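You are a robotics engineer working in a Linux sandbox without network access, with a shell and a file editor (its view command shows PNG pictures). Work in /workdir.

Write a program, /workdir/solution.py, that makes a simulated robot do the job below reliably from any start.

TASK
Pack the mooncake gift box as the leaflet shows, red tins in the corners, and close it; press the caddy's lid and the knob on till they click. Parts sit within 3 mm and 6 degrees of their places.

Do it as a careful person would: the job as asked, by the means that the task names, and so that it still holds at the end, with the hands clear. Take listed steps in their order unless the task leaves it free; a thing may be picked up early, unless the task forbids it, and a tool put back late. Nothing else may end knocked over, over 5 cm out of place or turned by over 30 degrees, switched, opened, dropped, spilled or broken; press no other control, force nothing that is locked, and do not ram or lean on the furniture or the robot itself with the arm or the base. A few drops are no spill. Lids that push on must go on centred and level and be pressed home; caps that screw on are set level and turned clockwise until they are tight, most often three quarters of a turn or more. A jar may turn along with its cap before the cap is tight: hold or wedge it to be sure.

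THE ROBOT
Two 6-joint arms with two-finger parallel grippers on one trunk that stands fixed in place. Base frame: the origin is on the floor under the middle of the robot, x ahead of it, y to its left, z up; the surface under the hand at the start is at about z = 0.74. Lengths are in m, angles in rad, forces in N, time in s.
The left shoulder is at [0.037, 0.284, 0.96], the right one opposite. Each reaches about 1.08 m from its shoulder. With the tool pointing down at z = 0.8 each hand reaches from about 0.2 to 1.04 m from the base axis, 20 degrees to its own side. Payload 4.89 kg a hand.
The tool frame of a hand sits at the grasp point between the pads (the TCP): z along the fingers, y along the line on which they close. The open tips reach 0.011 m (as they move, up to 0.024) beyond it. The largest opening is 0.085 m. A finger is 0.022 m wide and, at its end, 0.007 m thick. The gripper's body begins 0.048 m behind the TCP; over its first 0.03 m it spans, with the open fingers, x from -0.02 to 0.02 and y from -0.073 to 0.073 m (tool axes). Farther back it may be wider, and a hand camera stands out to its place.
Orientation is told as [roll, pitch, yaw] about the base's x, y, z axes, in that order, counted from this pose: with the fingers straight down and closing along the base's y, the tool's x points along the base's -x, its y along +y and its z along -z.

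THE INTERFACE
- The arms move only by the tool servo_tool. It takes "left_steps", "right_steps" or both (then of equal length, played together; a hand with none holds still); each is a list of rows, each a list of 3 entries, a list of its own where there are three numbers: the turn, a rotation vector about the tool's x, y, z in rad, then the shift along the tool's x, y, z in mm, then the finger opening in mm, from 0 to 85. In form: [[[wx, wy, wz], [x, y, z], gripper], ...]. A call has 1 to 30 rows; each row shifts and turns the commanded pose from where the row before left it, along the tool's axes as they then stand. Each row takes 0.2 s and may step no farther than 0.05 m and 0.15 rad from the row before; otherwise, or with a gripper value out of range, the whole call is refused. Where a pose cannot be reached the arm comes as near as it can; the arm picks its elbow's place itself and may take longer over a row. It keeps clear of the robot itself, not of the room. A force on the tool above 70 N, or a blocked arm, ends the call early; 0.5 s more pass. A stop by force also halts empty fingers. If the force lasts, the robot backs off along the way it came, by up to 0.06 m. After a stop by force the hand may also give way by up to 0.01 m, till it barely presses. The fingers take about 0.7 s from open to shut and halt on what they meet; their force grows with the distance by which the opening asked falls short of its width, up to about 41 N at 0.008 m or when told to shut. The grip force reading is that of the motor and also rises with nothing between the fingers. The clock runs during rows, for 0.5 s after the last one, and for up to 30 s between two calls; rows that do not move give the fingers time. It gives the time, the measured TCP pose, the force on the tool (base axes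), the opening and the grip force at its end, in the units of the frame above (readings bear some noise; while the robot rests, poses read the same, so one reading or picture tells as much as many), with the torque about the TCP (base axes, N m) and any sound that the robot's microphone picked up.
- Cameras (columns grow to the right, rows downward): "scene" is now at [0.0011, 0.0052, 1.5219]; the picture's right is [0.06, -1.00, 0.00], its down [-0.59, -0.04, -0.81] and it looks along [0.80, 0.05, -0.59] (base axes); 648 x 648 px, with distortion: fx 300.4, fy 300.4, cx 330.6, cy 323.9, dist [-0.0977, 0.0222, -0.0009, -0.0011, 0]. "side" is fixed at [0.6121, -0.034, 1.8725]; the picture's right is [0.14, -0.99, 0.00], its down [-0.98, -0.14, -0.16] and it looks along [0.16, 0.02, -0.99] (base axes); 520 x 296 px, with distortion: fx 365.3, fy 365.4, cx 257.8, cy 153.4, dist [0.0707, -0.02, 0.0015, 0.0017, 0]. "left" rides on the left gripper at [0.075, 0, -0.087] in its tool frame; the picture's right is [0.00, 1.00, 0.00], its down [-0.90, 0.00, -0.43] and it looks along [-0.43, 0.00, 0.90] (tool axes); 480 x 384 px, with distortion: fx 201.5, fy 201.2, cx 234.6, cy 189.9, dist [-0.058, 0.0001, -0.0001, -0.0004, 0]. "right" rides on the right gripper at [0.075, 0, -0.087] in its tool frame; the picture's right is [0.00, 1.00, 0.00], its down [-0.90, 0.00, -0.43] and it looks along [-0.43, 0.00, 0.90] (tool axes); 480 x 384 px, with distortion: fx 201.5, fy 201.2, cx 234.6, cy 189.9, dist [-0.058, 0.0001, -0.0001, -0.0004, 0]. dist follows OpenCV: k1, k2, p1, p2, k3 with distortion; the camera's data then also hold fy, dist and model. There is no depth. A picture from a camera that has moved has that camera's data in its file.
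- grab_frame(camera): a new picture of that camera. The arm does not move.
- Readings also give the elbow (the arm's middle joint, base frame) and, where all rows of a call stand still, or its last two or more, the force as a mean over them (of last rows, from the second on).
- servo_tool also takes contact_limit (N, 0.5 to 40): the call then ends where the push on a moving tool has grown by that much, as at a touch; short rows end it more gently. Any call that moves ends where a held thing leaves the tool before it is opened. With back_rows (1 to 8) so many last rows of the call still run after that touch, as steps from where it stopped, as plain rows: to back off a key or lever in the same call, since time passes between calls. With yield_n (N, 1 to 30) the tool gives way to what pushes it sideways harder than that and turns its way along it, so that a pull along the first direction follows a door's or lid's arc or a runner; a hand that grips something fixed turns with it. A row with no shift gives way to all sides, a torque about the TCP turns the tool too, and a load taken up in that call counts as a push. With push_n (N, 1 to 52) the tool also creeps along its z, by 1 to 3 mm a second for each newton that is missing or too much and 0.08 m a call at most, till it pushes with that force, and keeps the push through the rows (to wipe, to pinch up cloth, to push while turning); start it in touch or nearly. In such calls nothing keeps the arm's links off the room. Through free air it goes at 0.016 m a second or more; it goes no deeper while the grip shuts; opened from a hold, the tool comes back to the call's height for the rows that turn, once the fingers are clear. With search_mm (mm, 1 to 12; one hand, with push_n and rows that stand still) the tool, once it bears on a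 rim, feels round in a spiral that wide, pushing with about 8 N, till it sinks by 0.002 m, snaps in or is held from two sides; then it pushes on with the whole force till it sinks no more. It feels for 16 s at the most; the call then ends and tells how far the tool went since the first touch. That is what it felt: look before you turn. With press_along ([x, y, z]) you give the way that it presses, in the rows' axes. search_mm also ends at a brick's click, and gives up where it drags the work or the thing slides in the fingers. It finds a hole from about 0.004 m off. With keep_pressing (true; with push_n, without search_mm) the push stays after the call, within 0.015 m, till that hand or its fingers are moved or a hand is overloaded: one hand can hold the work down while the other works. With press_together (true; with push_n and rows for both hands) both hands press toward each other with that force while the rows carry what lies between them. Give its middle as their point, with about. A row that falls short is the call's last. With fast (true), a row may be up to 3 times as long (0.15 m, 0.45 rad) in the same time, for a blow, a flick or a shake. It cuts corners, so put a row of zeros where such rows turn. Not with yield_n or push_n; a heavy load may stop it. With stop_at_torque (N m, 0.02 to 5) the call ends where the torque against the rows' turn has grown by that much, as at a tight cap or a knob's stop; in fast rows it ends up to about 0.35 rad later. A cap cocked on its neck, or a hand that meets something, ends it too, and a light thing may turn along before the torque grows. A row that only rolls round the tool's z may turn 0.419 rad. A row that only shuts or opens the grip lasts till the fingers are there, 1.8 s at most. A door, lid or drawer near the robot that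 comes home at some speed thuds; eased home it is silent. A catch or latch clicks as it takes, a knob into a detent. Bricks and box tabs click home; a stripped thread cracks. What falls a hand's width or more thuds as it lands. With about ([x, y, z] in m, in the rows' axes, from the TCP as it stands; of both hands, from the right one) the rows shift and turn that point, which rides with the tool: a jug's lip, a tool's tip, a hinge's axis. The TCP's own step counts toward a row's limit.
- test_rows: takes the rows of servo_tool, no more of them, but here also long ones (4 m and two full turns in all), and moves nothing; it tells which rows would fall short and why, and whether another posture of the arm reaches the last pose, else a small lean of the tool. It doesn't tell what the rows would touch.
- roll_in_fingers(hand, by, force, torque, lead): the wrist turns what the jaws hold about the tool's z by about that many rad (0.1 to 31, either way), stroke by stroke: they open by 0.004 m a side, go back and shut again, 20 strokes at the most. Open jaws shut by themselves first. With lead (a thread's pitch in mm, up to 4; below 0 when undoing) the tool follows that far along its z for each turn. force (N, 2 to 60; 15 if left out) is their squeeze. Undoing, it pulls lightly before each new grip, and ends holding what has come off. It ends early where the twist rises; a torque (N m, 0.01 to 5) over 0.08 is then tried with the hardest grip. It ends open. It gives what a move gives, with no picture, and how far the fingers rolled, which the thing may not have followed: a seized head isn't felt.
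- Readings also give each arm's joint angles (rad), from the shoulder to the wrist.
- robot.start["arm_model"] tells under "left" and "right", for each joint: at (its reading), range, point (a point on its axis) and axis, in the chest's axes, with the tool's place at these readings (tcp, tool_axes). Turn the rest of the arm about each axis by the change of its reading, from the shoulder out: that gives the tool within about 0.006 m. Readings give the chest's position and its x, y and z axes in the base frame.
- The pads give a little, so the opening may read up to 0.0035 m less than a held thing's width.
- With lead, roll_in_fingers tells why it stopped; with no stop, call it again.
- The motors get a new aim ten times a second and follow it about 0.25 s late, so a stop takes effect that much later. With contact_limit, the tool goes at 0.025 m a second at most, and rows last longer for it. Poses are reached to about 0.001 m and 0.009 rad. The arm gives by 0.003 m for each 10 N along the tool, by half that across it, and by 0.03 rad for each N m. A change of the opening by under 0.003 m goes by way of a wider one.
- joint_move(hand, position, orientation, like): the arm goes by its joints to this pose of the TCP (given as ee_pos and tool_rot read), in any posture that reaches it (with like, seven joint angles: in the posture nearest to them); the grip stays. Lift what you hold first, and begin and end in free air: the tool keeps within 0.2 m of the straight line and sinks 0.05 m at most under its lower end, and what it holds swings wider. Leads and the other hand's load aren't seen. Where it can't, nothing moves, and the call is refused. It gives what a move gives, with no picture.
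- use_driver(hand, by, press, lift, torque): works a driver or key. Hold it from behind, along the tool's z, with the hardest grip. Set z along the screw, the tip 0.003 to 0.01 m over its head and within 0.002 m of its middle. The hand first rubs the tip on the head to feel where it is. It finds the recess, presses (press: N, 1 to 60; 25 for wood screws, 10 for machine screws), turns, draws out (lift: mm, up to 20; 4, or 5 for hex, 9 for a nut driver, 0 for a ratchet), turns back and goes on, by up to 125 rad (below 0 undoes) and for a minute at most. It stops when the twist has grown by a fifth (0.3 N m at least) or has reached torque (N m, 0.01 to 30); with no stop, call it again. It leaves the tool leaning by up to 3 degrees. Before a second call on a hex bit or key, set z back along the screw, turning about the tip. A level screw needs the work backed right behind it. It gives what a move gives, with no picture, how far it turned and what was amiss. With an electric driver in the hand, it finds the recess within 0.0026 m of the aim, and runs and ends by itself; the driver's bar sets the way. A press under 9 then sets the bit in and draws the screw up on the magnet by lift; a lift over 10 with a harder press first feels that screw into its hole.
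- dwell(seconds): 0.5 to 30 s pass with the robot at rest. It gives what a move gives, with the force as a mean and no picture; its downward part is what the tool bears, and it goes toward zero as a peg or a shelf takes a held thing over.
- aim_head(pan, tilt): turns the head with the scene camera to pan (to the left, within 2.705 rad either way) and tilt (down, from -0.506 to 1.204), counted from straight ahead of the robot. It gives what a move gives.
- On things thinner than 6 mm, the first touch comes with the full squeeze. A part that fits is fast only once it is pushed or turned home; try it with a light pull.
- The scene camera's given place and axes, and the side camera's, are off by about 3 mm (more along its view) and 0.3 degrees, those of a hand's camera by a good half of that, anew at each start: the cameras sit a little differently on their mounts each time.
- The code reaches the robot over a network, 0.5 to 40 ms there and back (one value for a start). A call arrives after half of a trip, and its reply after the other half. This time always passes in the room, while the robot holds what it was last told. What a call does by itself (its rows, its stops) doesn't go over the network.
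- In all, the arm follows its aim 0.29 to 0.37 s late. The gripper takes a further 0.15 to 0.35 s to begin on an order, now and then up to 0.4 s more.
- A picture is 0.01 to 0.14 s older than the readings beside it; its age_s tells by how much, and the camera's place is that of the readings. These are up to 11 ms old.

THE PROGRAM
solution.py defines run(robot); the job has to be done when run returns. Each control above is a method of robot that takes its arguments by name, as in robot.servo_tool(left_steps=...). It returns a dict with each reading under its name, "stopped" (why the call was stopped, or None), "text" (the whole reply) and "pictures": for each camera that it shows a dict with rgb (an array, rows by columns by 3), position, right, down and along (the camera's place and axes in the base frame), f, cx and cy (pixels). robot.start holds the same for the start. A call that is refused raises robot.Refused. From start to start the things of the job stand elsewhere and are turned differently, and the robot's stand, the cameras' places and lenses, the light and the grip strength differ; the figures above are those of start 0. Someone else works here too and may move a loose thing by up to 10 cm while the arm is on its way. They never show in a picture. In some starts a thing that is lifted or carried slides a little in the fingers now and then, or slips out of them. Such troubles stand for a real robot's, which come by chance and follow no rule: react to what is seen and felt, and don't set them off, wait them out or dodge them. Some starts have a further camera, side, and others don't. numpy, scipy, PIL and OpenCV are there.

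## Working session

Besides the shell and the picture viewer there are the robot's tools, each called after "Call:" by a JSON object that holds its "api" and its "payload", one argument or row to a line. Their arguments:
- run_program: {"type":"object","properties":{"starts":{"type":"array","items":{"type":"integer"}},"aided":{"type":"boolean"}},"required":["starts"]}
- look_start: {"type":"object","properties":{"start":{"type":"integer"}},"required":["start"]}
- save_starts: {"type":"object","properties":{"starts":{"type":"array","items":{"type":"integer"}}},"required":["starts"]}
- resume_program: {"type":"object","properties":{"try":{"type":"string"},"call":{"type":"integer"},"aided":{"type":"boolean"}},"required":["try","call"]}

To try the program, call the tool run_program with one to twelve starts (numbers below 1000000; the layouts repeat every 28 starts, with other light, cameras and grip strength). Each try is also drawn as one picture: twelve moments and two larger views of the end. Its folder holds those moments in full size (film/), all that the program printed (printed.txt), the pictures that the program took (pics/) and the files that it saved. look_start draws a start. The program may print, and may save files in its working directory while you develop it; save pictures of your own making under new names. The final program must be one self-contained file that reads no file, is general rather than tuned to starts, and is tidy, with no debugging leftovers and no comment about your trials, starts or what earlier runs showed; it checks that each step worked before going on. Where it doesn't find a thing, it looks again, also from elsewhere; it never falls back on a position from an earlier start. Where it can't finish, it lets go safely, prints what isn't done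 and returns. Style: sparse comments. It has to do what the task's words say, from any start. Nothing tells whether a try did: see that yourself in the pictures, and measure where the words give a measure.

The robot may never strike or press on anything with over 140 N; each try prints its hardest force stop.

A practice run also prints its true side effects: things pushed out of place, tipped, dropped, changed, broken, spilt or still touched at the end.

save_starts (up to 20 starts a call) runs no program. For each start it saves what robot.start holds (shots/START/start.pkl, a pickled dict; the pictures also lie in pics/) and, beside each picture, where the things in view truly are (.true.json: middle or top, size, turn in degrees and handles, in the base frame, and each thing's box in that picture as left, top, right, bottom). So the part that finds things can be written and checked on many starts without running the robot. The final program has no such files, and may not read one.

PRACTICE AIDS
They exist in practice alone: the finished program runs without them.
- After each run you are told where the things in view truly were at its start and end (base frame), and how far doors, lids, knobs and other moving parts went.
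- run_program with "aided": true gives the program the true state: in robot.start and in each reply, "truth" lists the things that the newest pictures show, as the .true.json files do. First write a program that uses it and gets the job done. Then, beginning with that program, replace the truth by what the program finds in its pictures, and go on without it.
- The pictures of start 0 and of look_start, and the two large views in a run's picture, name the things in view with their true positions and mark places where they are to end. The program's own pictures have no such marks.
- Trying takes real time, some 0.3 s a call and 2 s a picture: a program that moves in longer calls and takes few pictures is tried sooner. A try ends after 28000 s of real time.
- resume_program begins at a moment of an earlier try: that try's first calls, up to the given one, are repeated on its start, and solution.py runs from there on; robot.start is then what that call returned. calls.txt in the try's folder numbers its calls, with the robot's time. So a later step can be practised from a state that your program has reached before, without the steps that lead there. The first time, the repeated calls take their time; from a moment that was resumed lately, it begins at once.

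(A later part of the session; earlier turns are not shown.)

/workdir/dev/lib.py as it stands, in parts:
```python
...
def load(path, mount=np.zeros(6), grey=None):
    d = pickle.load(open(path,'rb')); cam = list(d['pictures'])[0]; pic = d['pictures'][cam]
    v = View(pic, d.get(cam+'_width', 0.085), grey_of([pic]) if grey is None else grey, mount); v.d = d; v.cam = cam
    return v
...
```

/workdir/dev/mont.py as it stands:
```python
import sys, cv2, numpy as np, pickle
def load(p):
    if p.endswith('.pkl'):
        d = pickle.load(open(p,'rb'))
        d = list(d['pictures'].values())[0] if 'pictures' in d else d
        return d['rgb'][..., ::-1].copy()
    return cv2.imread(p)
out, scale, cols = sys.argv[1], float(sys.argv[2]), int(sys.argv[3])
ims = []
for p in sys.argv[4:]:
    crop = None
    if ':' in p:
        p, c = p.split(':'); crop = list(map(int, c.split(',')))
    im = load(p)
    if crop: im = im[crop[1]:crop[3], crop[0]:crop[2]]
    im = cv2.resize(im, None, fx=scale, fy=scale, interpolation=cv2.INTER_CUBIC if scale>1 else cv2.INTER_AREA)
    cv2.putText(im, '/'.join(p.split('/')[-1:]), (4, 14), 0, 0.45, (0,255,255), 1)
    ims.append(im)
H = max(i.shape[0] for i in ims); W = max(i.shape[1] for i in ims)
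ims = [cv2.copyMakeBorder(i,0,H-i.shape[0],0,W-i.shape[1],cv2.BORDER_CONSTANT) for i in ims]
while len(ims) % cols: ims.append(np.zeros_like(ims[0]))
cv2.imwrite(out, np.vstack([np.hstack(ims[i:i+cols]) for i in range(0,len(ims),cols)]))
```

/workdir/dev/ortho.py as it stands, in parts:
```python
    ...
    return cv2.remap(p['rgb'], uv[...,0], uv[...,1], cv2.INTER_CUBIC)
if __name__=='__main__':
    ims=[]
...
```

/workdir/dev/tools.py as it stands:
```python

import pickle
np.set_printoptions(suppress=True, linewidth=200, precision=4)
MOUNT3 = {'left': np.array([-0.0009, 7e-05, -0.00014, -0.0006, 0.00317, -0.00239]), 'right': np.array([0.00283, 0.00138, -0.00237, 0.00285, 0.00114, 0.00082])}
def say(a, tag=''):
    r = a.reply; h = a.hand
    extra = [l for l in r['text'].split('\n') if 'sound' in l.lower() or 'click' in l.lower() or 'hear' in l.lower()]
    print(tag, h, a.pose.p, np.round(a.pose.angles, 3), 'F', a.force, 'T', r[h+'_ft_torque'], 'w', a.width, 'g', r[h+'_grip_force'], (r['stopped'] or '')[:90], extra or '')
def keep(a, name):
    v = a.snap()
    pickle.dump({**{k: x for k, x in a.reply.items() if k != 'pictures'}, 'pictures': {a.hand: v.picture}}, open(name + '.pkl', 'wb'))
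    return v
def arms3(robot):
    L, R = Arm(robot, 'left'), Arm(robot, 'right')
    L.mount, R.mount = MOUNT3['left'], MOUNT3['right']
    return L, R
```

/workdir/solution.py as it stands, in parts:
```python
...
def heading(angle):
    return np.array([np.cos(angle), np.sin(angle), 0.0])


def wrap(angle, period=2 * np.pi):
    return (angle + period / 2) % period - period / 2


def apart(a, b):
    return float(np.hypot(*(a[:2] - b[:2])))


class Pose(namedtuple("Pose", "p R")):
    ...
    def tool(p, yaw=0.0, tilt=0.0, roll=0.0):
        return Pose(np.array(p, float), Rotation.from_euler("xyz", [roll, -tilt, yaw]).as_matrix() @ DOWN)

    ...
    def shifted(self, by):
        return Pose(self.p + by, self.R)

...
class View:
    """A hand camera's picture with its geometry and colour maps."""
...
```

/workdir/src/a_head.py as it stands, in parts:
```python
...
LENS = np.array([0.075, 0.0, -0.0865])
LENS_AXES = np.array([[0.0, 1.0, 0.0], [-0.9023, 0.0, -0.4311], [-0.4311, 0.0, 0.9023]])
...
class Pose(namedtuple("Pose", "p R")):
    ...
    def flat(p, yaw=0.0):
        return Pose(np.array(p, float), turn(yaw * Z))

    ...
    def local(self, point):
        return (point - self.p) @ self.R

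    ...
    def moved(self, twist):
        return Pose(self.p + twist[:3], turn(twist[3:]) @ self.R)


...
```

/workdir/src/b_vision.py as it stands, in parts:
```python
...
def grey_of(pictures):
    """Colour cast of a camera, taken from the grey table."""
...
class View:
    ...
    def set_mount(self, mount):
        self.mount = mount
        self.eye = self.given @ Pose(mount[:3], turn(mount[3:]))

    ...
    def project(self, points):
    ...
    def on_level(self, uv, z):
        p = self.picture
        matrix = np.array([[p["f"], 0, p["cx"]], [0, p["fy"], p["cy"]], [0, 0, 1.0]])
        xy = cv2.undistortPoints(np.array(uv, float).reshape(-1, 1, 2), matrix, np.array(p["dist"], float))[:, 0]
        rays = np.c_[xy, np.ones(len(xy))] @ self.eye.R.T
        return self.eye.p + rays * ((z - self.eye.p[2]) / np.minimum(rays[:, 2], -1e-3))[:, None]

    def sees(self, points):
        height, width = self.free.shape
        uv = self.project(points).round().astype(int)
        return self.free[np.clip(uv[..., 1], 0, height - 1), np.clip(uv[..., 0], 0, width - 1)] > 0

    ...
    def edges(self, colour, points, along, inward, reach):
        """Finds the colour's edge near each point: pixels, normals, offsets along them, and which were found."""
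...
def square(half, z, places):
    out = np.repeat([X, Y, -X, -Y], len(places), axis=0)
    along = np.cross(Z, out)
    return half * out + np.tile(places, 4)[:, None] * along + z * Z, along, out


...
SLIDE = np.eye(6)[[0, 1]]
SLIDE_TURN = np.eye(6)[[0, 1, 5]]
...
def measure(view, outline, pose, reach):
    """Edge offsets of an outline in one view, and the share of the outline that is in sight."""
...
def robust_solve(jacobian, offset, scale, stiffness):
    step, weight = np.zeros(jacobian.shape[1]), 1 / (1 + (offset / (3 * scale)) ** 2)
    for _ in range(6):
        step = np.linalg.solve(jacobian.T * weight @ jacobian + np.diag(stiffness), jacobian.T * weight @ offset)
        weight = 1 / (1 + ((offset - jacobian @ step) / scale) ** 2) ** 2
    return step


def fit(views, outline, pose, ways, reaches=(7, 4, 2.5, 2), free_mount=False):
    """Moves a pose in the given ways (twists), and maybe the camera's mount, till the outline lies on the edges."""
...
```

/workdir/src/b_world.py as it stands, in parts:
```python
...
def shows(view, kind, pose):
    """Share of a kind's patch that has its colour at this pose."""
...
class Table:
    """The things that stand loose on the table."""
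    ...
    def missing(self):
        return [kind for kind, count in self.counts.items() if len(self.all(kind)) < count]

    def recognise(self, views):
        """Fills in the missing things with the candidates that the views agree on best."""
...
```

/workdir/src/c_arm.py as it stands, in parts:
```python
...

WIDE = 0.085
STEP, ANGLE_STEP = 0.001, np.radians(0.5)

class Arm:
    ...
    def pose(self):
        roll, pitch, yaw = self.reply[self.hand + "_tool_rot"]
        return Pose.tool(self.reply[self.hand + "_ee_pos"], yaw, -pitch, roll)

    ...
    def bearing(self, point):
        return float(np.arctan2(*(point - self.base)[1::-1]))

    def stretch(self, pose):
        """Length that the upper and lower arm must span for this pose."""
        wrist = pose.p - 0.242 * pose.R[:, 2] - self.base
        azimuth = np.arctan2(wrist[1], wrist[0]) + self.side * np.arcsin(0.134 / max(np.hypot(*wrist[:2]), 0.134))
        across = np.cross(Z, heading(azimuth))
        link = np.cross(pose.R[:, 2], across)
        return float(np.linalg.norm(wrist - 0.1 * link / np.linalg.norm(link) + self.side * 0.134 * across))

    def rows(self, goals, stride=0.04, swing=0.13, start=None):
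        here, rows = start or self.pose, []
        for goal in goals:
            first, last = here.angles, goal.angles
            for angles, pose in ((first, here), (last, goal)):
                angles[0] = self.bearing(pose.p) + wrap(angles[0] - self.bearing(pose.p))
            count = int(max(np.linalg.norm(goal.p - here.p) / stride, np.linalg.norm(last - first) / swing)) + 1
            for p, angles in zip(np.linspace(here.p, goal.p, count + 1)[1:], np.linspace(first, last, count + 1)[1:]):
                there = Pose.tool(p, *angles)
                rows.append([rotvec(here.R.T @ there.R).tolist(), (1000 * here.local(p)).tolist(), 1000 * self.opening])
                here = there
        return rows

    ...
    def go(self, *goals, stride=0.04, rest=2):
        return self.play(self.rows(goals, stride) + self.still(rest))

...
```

View /workdir/pics/m.png

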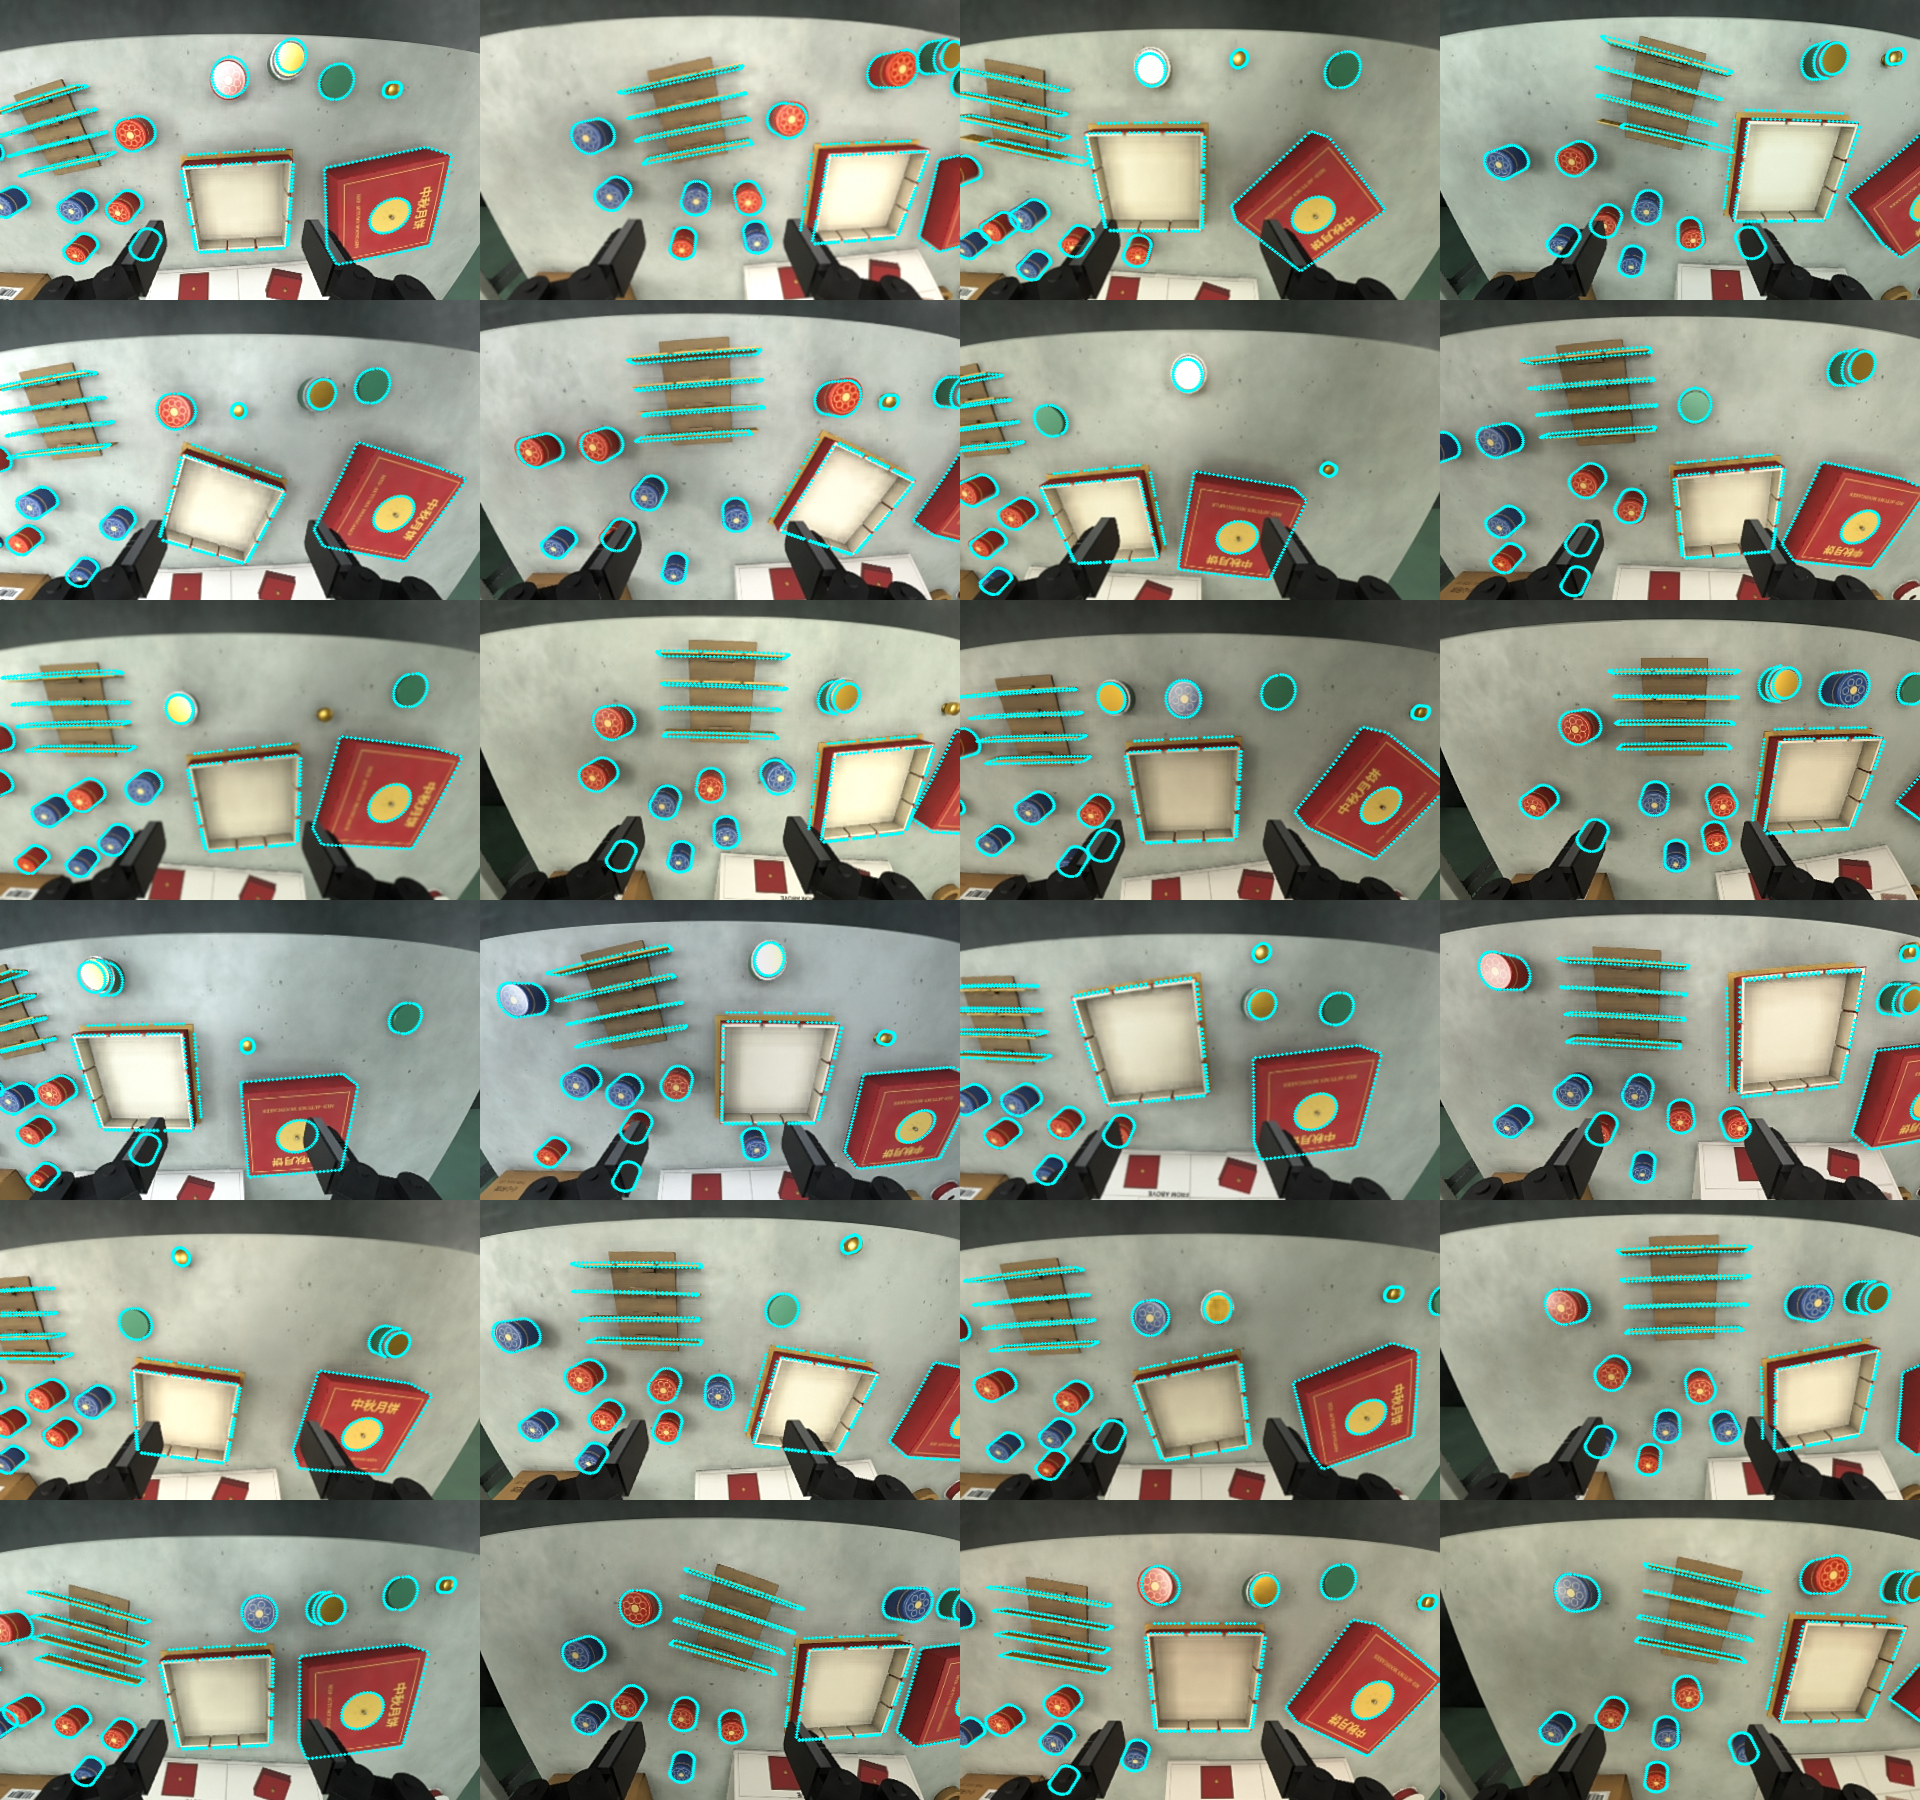

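```bash
cd /workdir/dev && cat > t.py <<'E'
from lib import *
vs=[load(f'../runs/007_start5/s{i}.pkl') for i in range(8)]
gs={c:grey_of([v.picture for v in vs if v.cam==c]) for c in ('left','right')}; print(gs)
for i,uv in ((0,(324,114)),(1,(137,118))):
    v=load(f'../runs/007_start5/s{i}.pkl',grey=gs['left'])
    p=v.on_level([uv],0.754)[0]; g=Pose.flat([p[0],p[1],0.74])
    f=fit([v],KINDS['knob'].outline,g,SLIDE); print(p,f.pose.p,f.support,f.seen,shows(v,'knob',f.pose))
    m=measure(v,KINDS['knob'].outline,f.pose,2); print(m[3].round(1),m[4].mean())
    print(v.rgb[uv[1]-1:uv[1]+2,uv[0]-4:uv[0]+5:2].round(2).reshape(-1,3).tolist())
E
python t.py
```

```text
{'left': array([1.006 , 1.0462, 0.9478]), 'right': array([1.0202, 1.046 , 0.9338])}
[0.7123 0.2634 0.754 ] [0.7151 0.2652 0.74  ] 0.5 1.0 1.0
[ 0.1  0.1  0.2  0.2  0.2  0.1  0.1  0.1 -0.   0.   0.5  1.1  1.3  1.7  2.1 -1.8 -1.8 -1.8 -1.8 -1.8 -1.8 -2.2 -1.8 -1.8 -1.8 -1.8  1.9  1.6  1.3  1.1  0.8  0.5  0.4  0.3  0.1 -0.2 -0.4 -0.5  2.
  2.1 -1.8  1.9 -0.1 -0.5] 0.7272727272727273
[[1.2599999904632568, 1.0499999523162842, 0.5600000023841858], [1.5199999809265137, 1.340000033378601, 0.7599999904632568], [1.4800000190734863, 1.2799999713897705, 0.7099999785423279], [1.100000023841858, 0.8899999856948853, 0.4099999964237213], [0.7699999809265137, 0.5799999833106995, 0.20000000298023224], [1.2999999523162842, 1.0800000429153442, 0.5699999928474426], [1.5199999809265137, 1.309999942779541, 0.7300000190734863], [1.440000057220459, 1.2300000190734863, 0.6700000166893005], [1.0800000429153442, 0.8600000143051147, 0.4000000059604645], [0.7400000095367432, 0.5699999928474426, 0.20000000298023224], [1.2200000286102295, 1.0, 0.5099999904632568], [1.399999976158142, 1.1699999570846558, 0.6100000143051147], [1.2899999618530273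, 1.059999942779541, 0.5400000214576721], [0.9700000286102295, 0.7599999904632568, 0.33000001311302185], [0.699999988079071, 0.5199999809265137, 0.17000000178813934]]
[0.7115 0.2643 0.754 ] [0.714  0.2654 0.74  ] 0.5 1.0 0.825
[-1.8 -1.8 -1.8 -1.8 -1.8 -1.8 -1.8  2.   1.7  0.7  0.4  0.2  0.2  0.3  0.2  0.1  0.1  0.1 -0.1  2.1  2.   0.1  0.1  0.  -0.1 -0.2 -0.1  0.1  0.2  0.4  0.7  1.   1.3  1.5  1.7  1.7  1.8  1.8  1.9
  2.  -0.2 -0.1  2.1  1.9] 0.8409090909090909
[[1.5299999713897705, 1.4600000381469727, 0.9300000071525574], [1.5299999713897705, 1.4600000381469727, 1.0], [1.5299999713897705, 1.4700000286102295, 1.2999999523162842], [1.5299999713897705, 1.4700000286102295, 1.309999942779541], [1.4199999570846558, 1.2699999809265137, 0.8899999856948853], [1.5299999713897705, 1.4700000286102295, 0.9399999976158142], [1.5299999713897705, 1.4600000381469727, 1.0199999809265137], [1.5299999713897705, 1.4700000286102295, 1.2999999523162842], [1.5299999713897705, 1.4700000286102295, 1.309999942779541], [1.4800000190734863, 1.3200000524520874, 0.9200000166893005], [1.5299999713897705, 1.4299999475479126, 0.8899999856948853], [1.5299999713897705, 1.4299999475479126, 0.949999988079071], [1.5299999713897705, 1.4700000286102295, 1.2000000476837158], [1.5299999713897705, 1.4700000286102295, 1.190000057220459], [1.4700000286102295, 1.2899999618530273, 0.8399999737739563]]
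```

```bash
cd /workdir && python - <<'E'
s=open('src/c_arm.py').read()
s=s.replace('''    def rows(self''','''    def drawn_in(self, pose):
        while self.stretch(pose) > REACH:
            pose = pose.shifted(-0.005 * heading(self.bearing(pose.p)))
        return pose

    def rows(self''')
s=s.replace("WIDE = 0.085\n","WIDE, REACH = 0.085, 0.805\n")
open('src/c_arm.py','w').write(s)
E
cat > dev/t3.py <<'E'

SURVEY = {"left": [(0.76, 0.12, 0.0), (0.76, 0.42, 0.0), (0.92, 0.42, 0.15), (0.88, 0.12, 0.15)],
          "right": [(0.78, -0.42, 0.0), (0.78, -0.15, 0.0), (0.92, -0.15, 0.25), (0.95, -0.42, 0.25)]}
def run(robot):
    L, R = Arm(robot, 'left'), Arm(robot, 'right')
    park = lambda a: a.go(Pose.tool([*a.pose.p[:2], 0.98], *a.pose.angles), Pose.tool([0.5, 0.5 * a.side, 1.0]))
    def at(a, pose, name):
        a.go(a.drawn_in(pose), rest=3); return keep(a, name)
    park(R); views = []
    for a in (L, R):
        vs = [at(a, Pose.tool([x, y, 0.99], 0, t), 's%s%d' % (a.hand[0], i)) for i, (x, y, t) in enumerate(SURVEY[a.hand])]
        a.grey = grey_of([v.picture for v in vs]); views += [View(v.picture, WIDE, a.grey) for v in vs]
        park(a)
    T = Table(); T.recognise(views); print(T.missing())
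    pickle.dump([(t.kind, t.pose.p, t.pose.yaw) for t in T.things], open('things.pk', 'wb'))
    box = T.all('box')[0].pose
    for a in (L, R):
        b = a.bearing(box.p)
        for i, (yaw, z, tilt) in enumerate([(0, 0.95, 0), (-2.4, 0.88, 0), (-1.2, 0.86, 0.1), (0, 0.86, 0.1), (0, 0.88, 0.5), (1.2, 0.86, 0.1), (2.4, 0.88, 0)]):
            at(a, Pose.tool([*box.p[:2], z], b + yaw, tilt), 'box_%s%d' % (a.hand[0], i))
        for kind in (('lid', 'knob', 'cap', 'caddy') if a is L else ('red', 'blue', 'card')):
            for t in sorted(T.all(kind), key=lambda t: apart(t.pose.p, a.base))[:1]:
                b = a.bearing(t.pose.p)
                for i, (yaw, z, tilt) in enumerate([(-1.5, 0.85, 0), (0, 0.85, 0.4), (1.5, 0.85, 0)]):
                    if kind == 'card' and i != 1: yaw = wrap(t.pose.yaw - b - yaw, np.pi) + yaw
                    at(a, Pose.tool([*t.pose.p[:2], z + 0.02 * (kind == 'lid')], b + yaw, tilt), '%s_%s%d' % (kind, a.hand[0], i))
        park(a)
E
cat src/*.py dev/tools.py dev/t3.py > solution.py
```

```text
(no output)
```

Call:
{"api": "run_program", "payload": {
  "starts": [5,28,29,30,32,34,35,37]
}}

```text
start 5: the program ran to its end; ended at 207 s after 93 calls; force stops 0; side effects: none; picture: runs/010_start5/film.png
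truly, at the start (base frame, m): 
truly, at the end (base frame, m): 
[]

start 28: the program ran to its end; ended at 207 s after 93 calls; force stops 0; side effects: none; picture: runs/010_start28/film.png
truly, at the start (base frame, m): 
truly, at the end (base frame, m): 
[]

start 29: the program ran to its end; ended at 206 s after 93 calls; force stops 0; side effects: none; picture: runs/010_start29/film.png
truly, at the start (base frame, m): 
truly, at the end (base frame, m): 
[]

start 30: the program ran to its end; ended at 206 s after 93 calls; force stops 0; side effects: none; picture: runs/010_start30/film.png
truly, at the start (base frame, m): 
truly, at the end (base frame, m): 
[]

start 32: the program ran to its end; ended at 193 s after 87 calls; force stops 0; side effects: none; picture: runs/010_start32/film.png
truly, at the start (base frame, m): 
truly, at the end (base frame, m): 
['cap']

start 34: the program ran to its end; ended at 205 s after 93 calls; force stops 0; side effects: none; picture: runs/010_start34/film.png
truly, at the start (base frame, m): 
truly, at the end (base frame, m): 
[]

start 35: the program ran to its end; ended at 202 s after 94 calls; force stops 0; side effects: none; picture: runs/010_start35/film.png
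truly, at the start (base frame, m): 
truly, at the end (base frame, m): 
[]

start 37: the program ran to its end; ended at 203 s after 93 calls; force stops 0; side effects: none; picture: runs/010_start37/film.png
truly, at the start (base frame, m): 
truly, at the end (base frame, m): 
[]
```

```bash
cd /workdir; python dev/mont.py pics/m.png 0.8 5 runs/010_start5/box_l?.pkl runs/010_start5/box_r?.pkl runs/010_start32/s[lr][01].pkl runs/010_start5/card_r[01].pkl
```

```text
(no output)
```

View /workdir/pics/m.png

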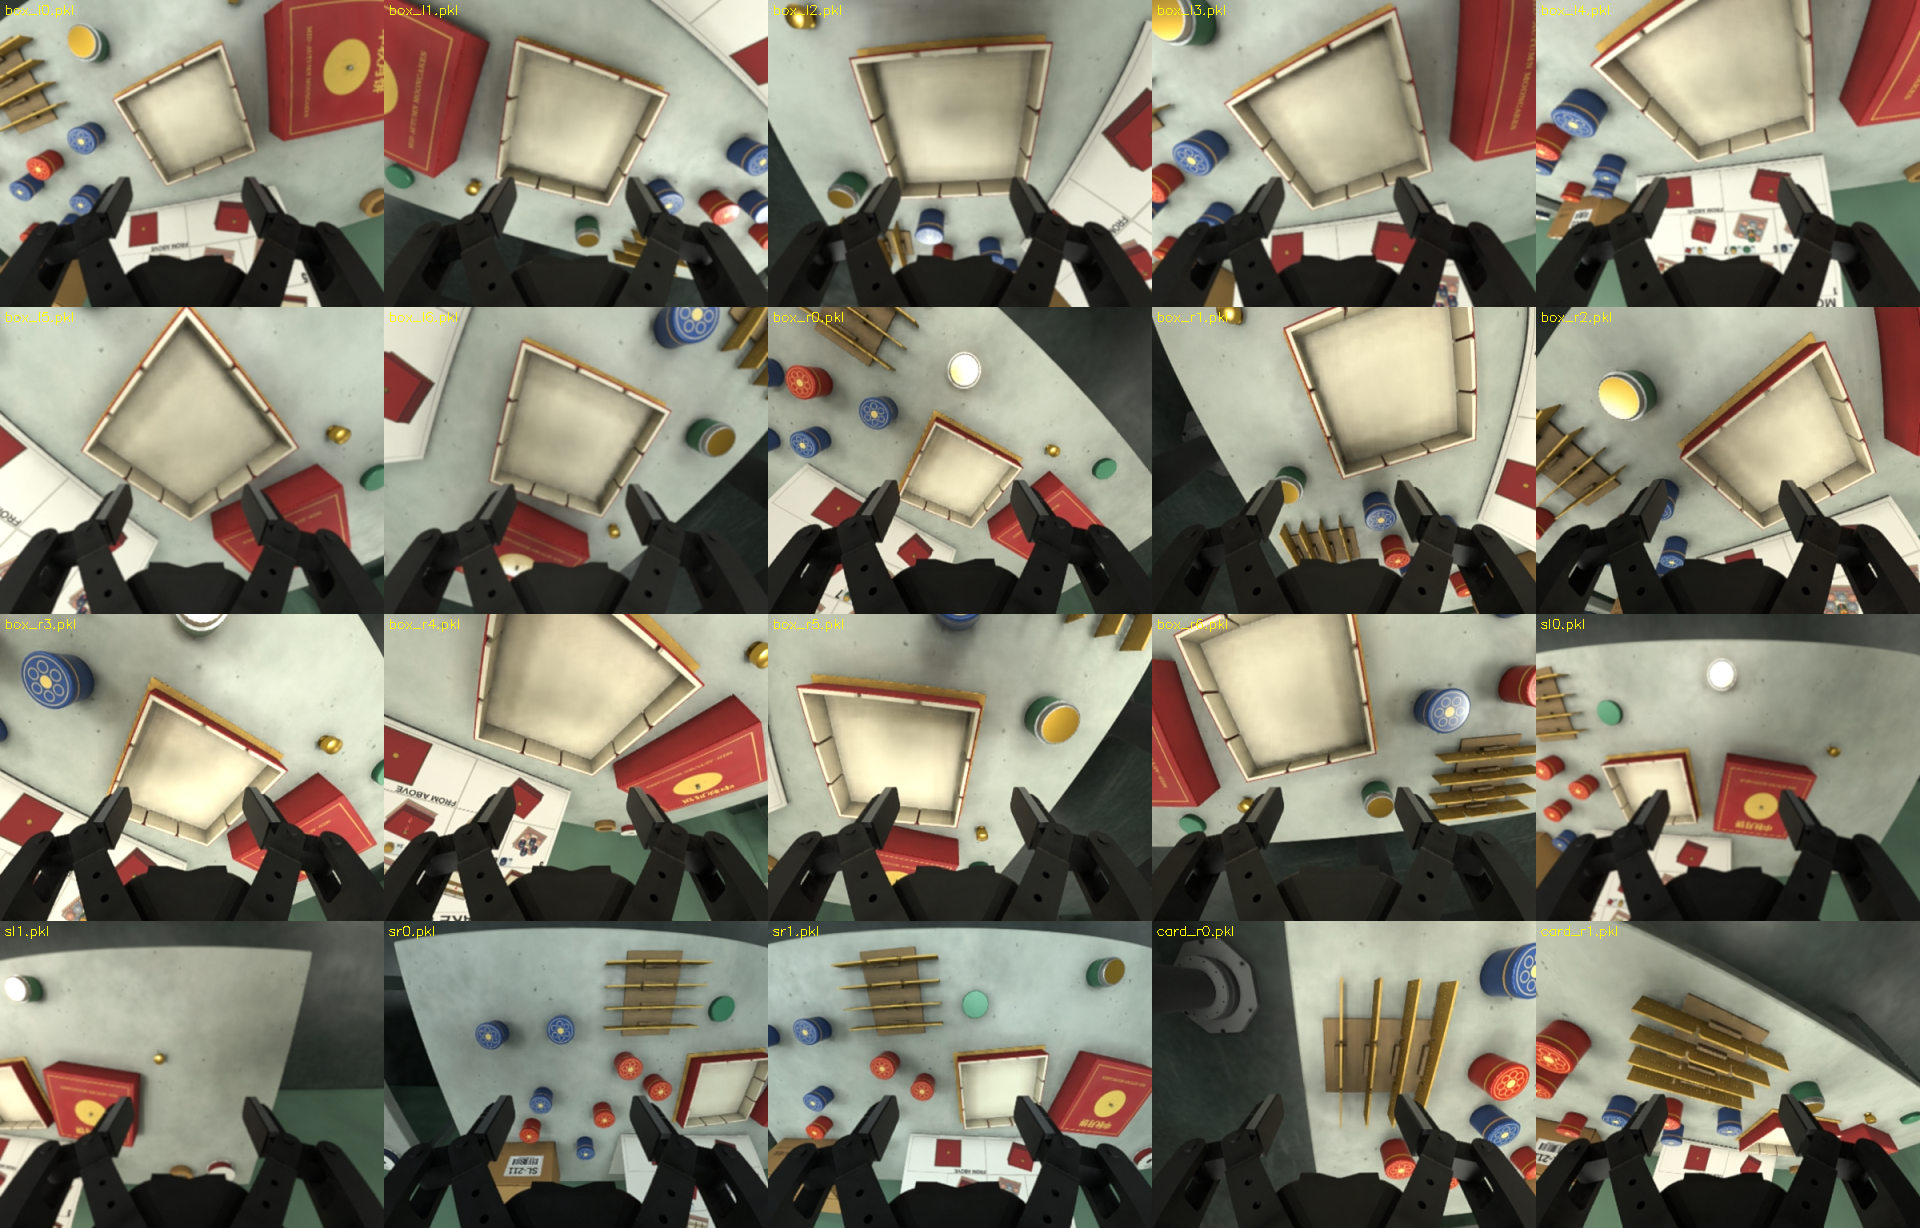

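```bash
cd /workdir/dev && cat > ba1.py <<'E'
from lib import *
import lib
STARTS=[5,28,29,30,32,34,35,37]
def data(st,variant=0):
    d=f'../runs/010_start{st}/'
    things=pickle.load(open(d+'things.pk','rb')); out={}
    for h in 'lr':
        g=grey_of([load(f).picture for f in glob.glob(d+f's{h}?.pkl')])
        for f in sorted(glob.glob(d+f'*_{h}?.pkl')):
            v=load(f,grey=g); v.name=os.path.basename(f)[:-4]
            if variant:
                r,p,y=v.d[v.cam+'_tool_rot']; T=Pose.tool(v.d[v.cam+'_ee_pos'],y,-p,r)
                u,_,vt=np.linalg.svd(LENS_AXES); v.given=T@Pose(LENS,(u@vt).T); v.set_mount(np.zeros(6))
            out.setdefault((v.name.split('_')[0],h),[]).append(v)
    return things,out
def ba(groups,make,par,ways,mount,reaches,stiff=1e3,verbose=True):
    """groups: list of [views, pose]"""
    par=np.array(par,float); n=len(par); m=len(ways)+6*mount
    for reach in reaches:
        J=[];O=[];info=[]
        for gi,(views,pose) in enumerate(groups):
            for v in views:
                eye=pose.local(v.eye.p); parts=make(par)(eye)
                pert=[make(par+1e-7*np.eye(n)[k])(eye) for k in range(n)]
                for pi,(colour,P,T,I) in enumerate(parts):
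                    if not len(P) or any(q[pi][1].shape!=P.shape for q in pert): continue
                    W=pose.at(P); keep=v.sees(W)
                    if not keep.any(): continue
                    W=W[keep]; uv,nn,off,hit=v.edges(colour,W,T[keep]@pose.R.T,I[keep]@pose.R.T,reach)
                    sh=[((q[pi][1]-P)[keep]/1e-7)@pose.R.T for q in pert]+[w[:3]+np.cross(w[3:],W-pose.p) for w in ways]
                    if mount: sh+=[-a for a in v.eye.R.T]+[np.cross(W-v.eye.p,a) for a in v.eye.R.T]
                    j=np.stack([np.sum((v.project(W+1e-5*s)-uv)*nn,1)/1e-5 for s in sh],1)
                    row=np.zeros((len(W),n+m*len(groups))); row[:,:n]=j[:,:n]; row[:,n+m*gi:n+m*gi+m]=j[:,n:]
                    J.append(row[hit]); O.append(off[hit]); info.append((gi,v.name,pi,hit.sum(),len(hit)))
        Jm=np.vstack(J); o=np.concatenate(O)
        step=robust_solve(Jm,o,max(0.8,reach/2.5),[stiff]*n+([3. if w[3:].any() else 2e3 for w in ways]+[2e3]*6*mount)*len(groups))
        par=par+step[:n]
        for gi,g in enumerate(groups):
            s=step[n+m*gi:n+m*gi+m]; g[1]=g[1].moved(s[:len(ways)]@ways)
            if mount:
                for v in g[0]: v.set_mount(v.mount+s[-6:])
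        res=o-Jm@step
    if verbose: print('par',(par*1000).round(2),'med',np.median(abs(res)).round(3),'sup',(np.sum(abs(res)<1)/sum(i[4] for i in info)).round(3))
    k=0; per=[]
    for i in info: per.append((*i,res[k:k+i[3]])); k+=i[3]
    return par,per
def boxmake(colour='dark',flange=True,wall=True):
    def make(a):
        def outline(eye):
            places = np.r_[np.linspace(-0.083, -0.036, 8), np.linspace(-0.021, 0.021, 7), np.linspace(0.036, 0.083, 8)]
            liner, along, out = square(a[0], a[1], places)
            w, f = square(a[2], a[3], places)[0], square(a[4], a[5], places)[0]
            behind, facing = (out @ eye < 0.07)&wall, (out @ eye > 0.115)&flange
            return [(colour, liner, along, out), (colour, w[behind], along[behind], -out[behind]),("gold", f[facing], along[facing], -out[facing])]
        return outline
    return make
if __name__=='__main__':
  for variant in (0,1):
    D={st:data(st,variant) for st in STARTS}
    for colour in ('dark','red'):
        groups=[]
        for st,(things,vs) in D.items():
            k,p,yaw=[t for t in things if t[0]=='box'][0]
            for h in 'lr':
                for v in vs['box',h]: v.set_mount(np.zeros(6))
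                f=fit(vs['box',h],box_outline,Pose.flat(p,yaw),SLIDE_TURN,(10,7,4,3),True); groups.append([vs['box',h],f.pose])
        print(variant,colour,end=' ')
        par,per=ba(groups,boxmake(colour),[.09,.0365,.092,.0362,.1,0.],SLIDE_TURN,True,(3,2,2))
        print('  per group med',[np.median(abs(np.concatenate([p[5] for p in per if p[0]==g]))).round(2).item() for g in range(len(groups))])
        print('  L-R',[tuple(np.round([*(groups[i][1].p-groups[i+1][1].p)[:2]*1000,(groups[i][1].yaw-groups[i+1][1].yaw)*1000],1).tolist()) for i in range(0,len(groups),2)])
        if colour=='dark':
            for g in groups[:6]: print('   mount',(g[0][0].mount*1000).round(1))
E
time python ba1.py
```

```text
Shell command timed out.
Tool interaction exceeded 880.0 seconds.
```

```bash

```

```text
(no output)
```

```bash
cd /workdir/dev && pkill -f ba1.py; free -m | head -2; sed -i "s/def data(st,variant=0):/def data(st,variant=0,kind='box'):/; s/glob.glob(d+f'\*_{h}?.pkl')/glob.glob(d+f'{kind}_{h}?.pkl')/; s/    D={st:data(st,variant) for st in STARTS}/    D=groups=None; D={st:data(st,variant) for st in STARTS}/" ba1.py && export OMP_NUM_THREADS=1 && time timeout 400 python ba1.py
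```

```text
               total        used        free      shared  buff/cache   available
Mem:            3987         260        3830          13          40        3726
0 dark par [ 90.19  35.76  91.75  37.16 100.31   1.45] med 0.162 sup 0.968
  per group med [0.2, 0.19, 0.16, 0.17, 0.16, 0.16, 0.17, 0.15, 0.17, 0.16, 0.16, 0.15, 0.18, 0.19, 0.14, 0.12]
  L-R [(-0.6, -0.0, 4.6), (-0.5, 0.3, 2.5), (-0.5, 0.2, -2.3), (-0.5, -0.1, -1.8), (0.4, -0.3, 0.5), (-0.3, 0.4, 0.9), (-0.3, 0.3, 3.7), (-0.5, 0.4, 0.4)]
   mount [-0.2 -0.3 -2.4  1.8  4.  -3. ]
   mount [ 0.2  3.3 -0.1  0.7  3.3 -0.4]
   mount [-0.1  1.4 -3.3 -0.5  1.4 -1. ]
   mount [-0.5  2.6 -3.  -1.2  3.1 -2. ]
   mount [-0.1  1.9 -3.8 -2.7  0.7  2.7]
   mount [-0.3  1.5 -1.4  3.4  2.3 -1.1]
0 red par [89.08 34.37 90.99 37.92 99.2  -0.24] med 0.329 sup 0.865
  per group med [0.36, 0.37, 0.35, 0.31, 0.29, 0.29, 0.31, 0.32, 0.37, 0.34, 0.38, 0.36, 0.32, 0.28, 0.35, 0.3]
  L-R [(-0.2, 0.5, 3.9), (0.1, 0.5, -2.9), (-0.4, 0.2, -0.4), (-0.2, 0.4, -1.5), (0.3, 0.0, 1.0), (0.0, 0.6, -6.6), (-0.3, 0.3, 1.4), (-0.4, 0.5, -2.1)]
1 dark par [ 90.12  36.58  91.66  38.02 100.02  -0.05] med 0.171 sup 0.965
  per group med [0.18, 0.18, 0.17, 0.16, 0.16, 0.15, 0.16, 0.17, 0.2, 0.18, 0.19, 0.18, 0.18, 0.17, 0.17, 0.15]
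  L-R [(-0.0, -0.3, -0.1), (-0.2, -0.2, 3.1), (-0.2, 0.0, 1.1), (0.0, -0.3, -5.2), (0.2, 0.2, 6.3), (-0.1, 0.1, -1.8), (0.1, 0.1, -2.1), (-0.1, -0.0, 6.3)]
   mount [ 0.5  0.1 -3.3  3.1  2.  -3. ]
   mount [ 0.   2.8 -0.7 -0.2  5.7 -3.2]
   mount [-0.   1.7 -4.   0.3  1.9 -3.4]
   mount [-0.5  2.8 -3.6 -0.6  3.2 -3.1]
   mount [ 0.   2.3 -4.5 -1.   1.1  0.8]
   mount [ 0.1  1.6 -1.8  4.2  1.1  0.6]
1 red par [89.06 35.19 90.97 38.74 98.99 -1.42] med 0.33 sup 0.865
  per group med [0.33, 0.32, 0.36, 0.33, 0.29, 0.29, 0.34, 0.3, 0.38, 0.33, 0.38, 0.39, 0.29, 0.29, 0.36, 0.33]
  L-R [(0.4, 0.2, -3.7), (0.2, 0.2, 0.3), (-0.1, 0.0, 1.6), (0.2, 0.2, -4.8), (0.1, 0.6, 8.7), (0.1, 0.3, -9.5), (0.1, 0.1, -4.7), (-0.1, 0.1, 3.2)]
real	0m55.757s
user	0m50.848s
sys	0m1.962s
```

```bash
cd /workdir/dev && cat > ba2.py <<'E'
from ba1 import *
variant=int(sys.argv[1])
groups=[]; keys=[]
for st in STARTS:
    things,vs=data(st,variant)
    k,p,yaw=[t for t in things if t[0]=='box'][0]
    for h in 'lr':
        f=fit(vs['box',h],box_outline,Pose.flat(p,yaw),SLIDE_TURN,(10,7,4,3),True); groups.append([vs['box',h],f.pose]); keys.append((st,h))
par,per=ba(groups,boxmake(),[.09,.0365,.092,.0362,.1,0.],SLIDE_TURN,True,(3,2,2,2),stiff=10)
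M=np.array([g[0][0].mount for g in groups])*1000
for k,m,g in zip(keys,M,groups):
    d=[]
    for v in g[0]:
        f=fit([v],boxmake()(par),g[1],SLIDE_TURN,(2,2)); d.append([*(f.pose.p-g[1].p)[:2]*1000,(f.pose.yaw-g[1].yaw)*1000])
    print(k,m.round(1),'single-view rms',np.sqrt(np.mean(np.square(d),0)).round(2))
print(M.mean(0),M.std(0))
pickle.dump({k:g[0][0].mount for k,g in zip(keys,groups)},open(f'mounts{variant}.pk','wb'))
for name in sorted(set(p[1] for p in per)):
    print(name,[ (pi,np.concatenate([p[5] for p in per if p[1]==name and p[2]==pi]).mean().round(2).item()) for pi in range(3) if any(p[1]==name and p[2]==pi for p in per)])
E
export OMP_NUM_THREADS=1; timeout 200 python ba2.py 0;  timeout 200 python ba2.py 1 | head -18
```

```text
par [ 90.19  35.76  91.75  37.16 100.31   1.46] med 0.162 sup 0.968
(5, 'l') [-0.2 -0.3 -2.4  1.8  4.  -3.1] single-view rms [0.1  0.13 0.43]
(5, 'r') [ 0.2  3.3 -0.1  0.7  3.3 -0.4] single-view rms [0.14 0.22 0.61]
(28, 'l') [-0.1  1.4 -3.3 -0.5  1.4 -1. ] single-view rms [0.13 0.07 0.4 ]
(28, 'r') [-0.5  2.6 -3.  -1.2  3.1 -2. ] single-view rms [0.19 0.13 0.54]
(29, 'l') [-0.1  1.9 -3.8 -2.7  0.7  2.7] single-view rms [0.15 0.07 0.24]
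(29, 'r') [-0.3  1.5 -1.4  3.4  2.3 -1.1] single-view rms [0.04 0.13 0.4 ]
(30, 'l') [ 1.1  2.1 -1.1  0.4  2.2  1.3] single-view rms [0.18 0.07 0.54]
(30, 'r') [ 0.7  0.4  3.  -0.8  2.5 -5.6] single-view rms [0.08 0.09 0.74]
(32, 'l') [-0.1  0.2 -2.8 -1.7 -1.1 -1. ] single-view rms [0.21 0.07 0.51]
(32, 'r') [-0.7  1.8  4.1 -5.1  1.4 -1. ] single-view rms [0.14 0.12 0.33]
(34, 'l') [ 0.7  1.  -0.2  0.9  0.5 -1.2] single-view rms [0.16 0.09 0.28]
(34, 'r') [ 0.3  2.1 -0.7  3.1  1.1 -1.4] single-view rms [0.13 0.08 0.53]
(35, 'l') [-1.4 -1.2 -0.2 -1.1  2.  -0.2] single-view rms [0.14 0.14 0.49]
(35, 'r') [ 2.8  0.5 -4.3 -0.8  2.2  4.5] single-view rms [0.13 0.22 0.62]
(37, 'l') [ 2.4  0.3  0.4 -3.   5.7  2. ] single-view rms [0.15 0.07 0.32]
(37, 'r') [-0.8  1.1 -3.3  1.3  3.8  3.5] single-view rms [0.06 0.04 0.3 ]
[ 0.2607  1.1704 -1.2016 -0.3397  2.1947 -0.2488] [1.0642 1.1124 2.3027 2.1705 1.5656 2.4545]
box_l0 [(0, -0.09), (1, -0.56), (2, 0.02)]
box_l1 [(0, -0.03), (1, -0.17)]
box_l2 [(0, -0.02), (1, 0.15), (2, 0.26)]
box_l3 [(0, 0.01), (1, 0.04)]
box_l4 [(0, 0.02), (1, -0.03)]
box_l5 [(0, -0.0), (1, 0.03), (2, 0.2)]
box_l6 [(0, -0.03), (1, -0.15)]
box_r0 [(0, -0.13), (1, -0.49), (2, -0.0)]
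box_r1 [(0, 0.02), (1, -0.0)]
box_r2 [(0, -0.02), (1, 0.07), (2, 0.07)]
box_r3 [(0, 0.02), (1, 0.0), (2, -0.15)]
box_r4 [(0, 0.07), (1, 0.01)]
box_r5 [(0, -0.03), (1, 0.1), (2, -0.11)]
box_r6 [(0, -0.03), (1, 0.05)]
par [ 90.12  36.57  91.66  38.01 100.02  -0.05] med 0.171 sup 0.965
(5, 'l') [ 0.5  0.1 -3.3  3.1  2.  -3. ] single-view rms [0.07 0.06 0.56]
(5, 'r') [ 0.   2.9 -0.7 -0.2  5.7 -3.2] single-view rms [0.24 0.1  0.74]
(28, 'l') [ 0.   1.8 -4.   0.8  1.7 -3.2] single-view rms [0.13 0.11 0.62]
(28, 'r') [-0.5  2.9 -3.6 -0.6  3.2 -3.1] single-view rms [0.12 0.13 0.85]
(29, 'l') [ 0.   2.3 -4.5 -1.   1.1  0.8] single-view rms [0.11 0.11 0.75]
(29, 'r') [ 0.1  1.6 -1.8  4.2  1.1  0.5] single-view rms [0.06 0.11 0.41]
(30, 'l') [ 1.4  2.4 -2.   1.   0.6  1.6] single-view rms [0.08 0.08 0.51]
(30, 'r') [ 0.6  0.5  2.5 -0.6  2.6 -7.5] single-view rms [0.11 0.13 0.98]
(32, 'l') [-0.2  0.4 -3.4 -1.1  1.3 -5.5] single-view rms [0.18 0.07 0.52]
(32, 'r') [-0.7  1.9  3.6 -4.5  2.   0.5] single-view rms [0.1  0.18 0.32]
(34, 'l') [ 0.7  1.4 -1.   1.  -0.1  0.9] single-view rms [0.16 0.12 0.69]
(34, 'r') [ 0.1  2.  -1.5  2.8  1.2 -1.6] single-view rms [0.15 0.08 0.4 ]
(35, 'l') [-1.4 -0.9 -0.8 -0.7  1.7  3.4] single-view rms [0.05 0.18 0.28]
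(35, 'r') [ 2.9  0.6 -5.1 -0.5  2.5  1.9] single-view rms [0.08 0.17 0.79]
(37, 'l') [ 2.7  0.8 -0.3 -1.4  5.7 -1.5] single-view rms [0.14 0.08 0.69]
(37, 'r') [-0.6  1.  -3.8  1.4  3.   6.4] single-view rms [0.07 0.13 0.56]
[ 0.3506  1.3506 -1.849   0.2254  2.1935 -0.7882] [1.1104 1.0275 2.3359 2.0162 1.5611 3.3564]
```

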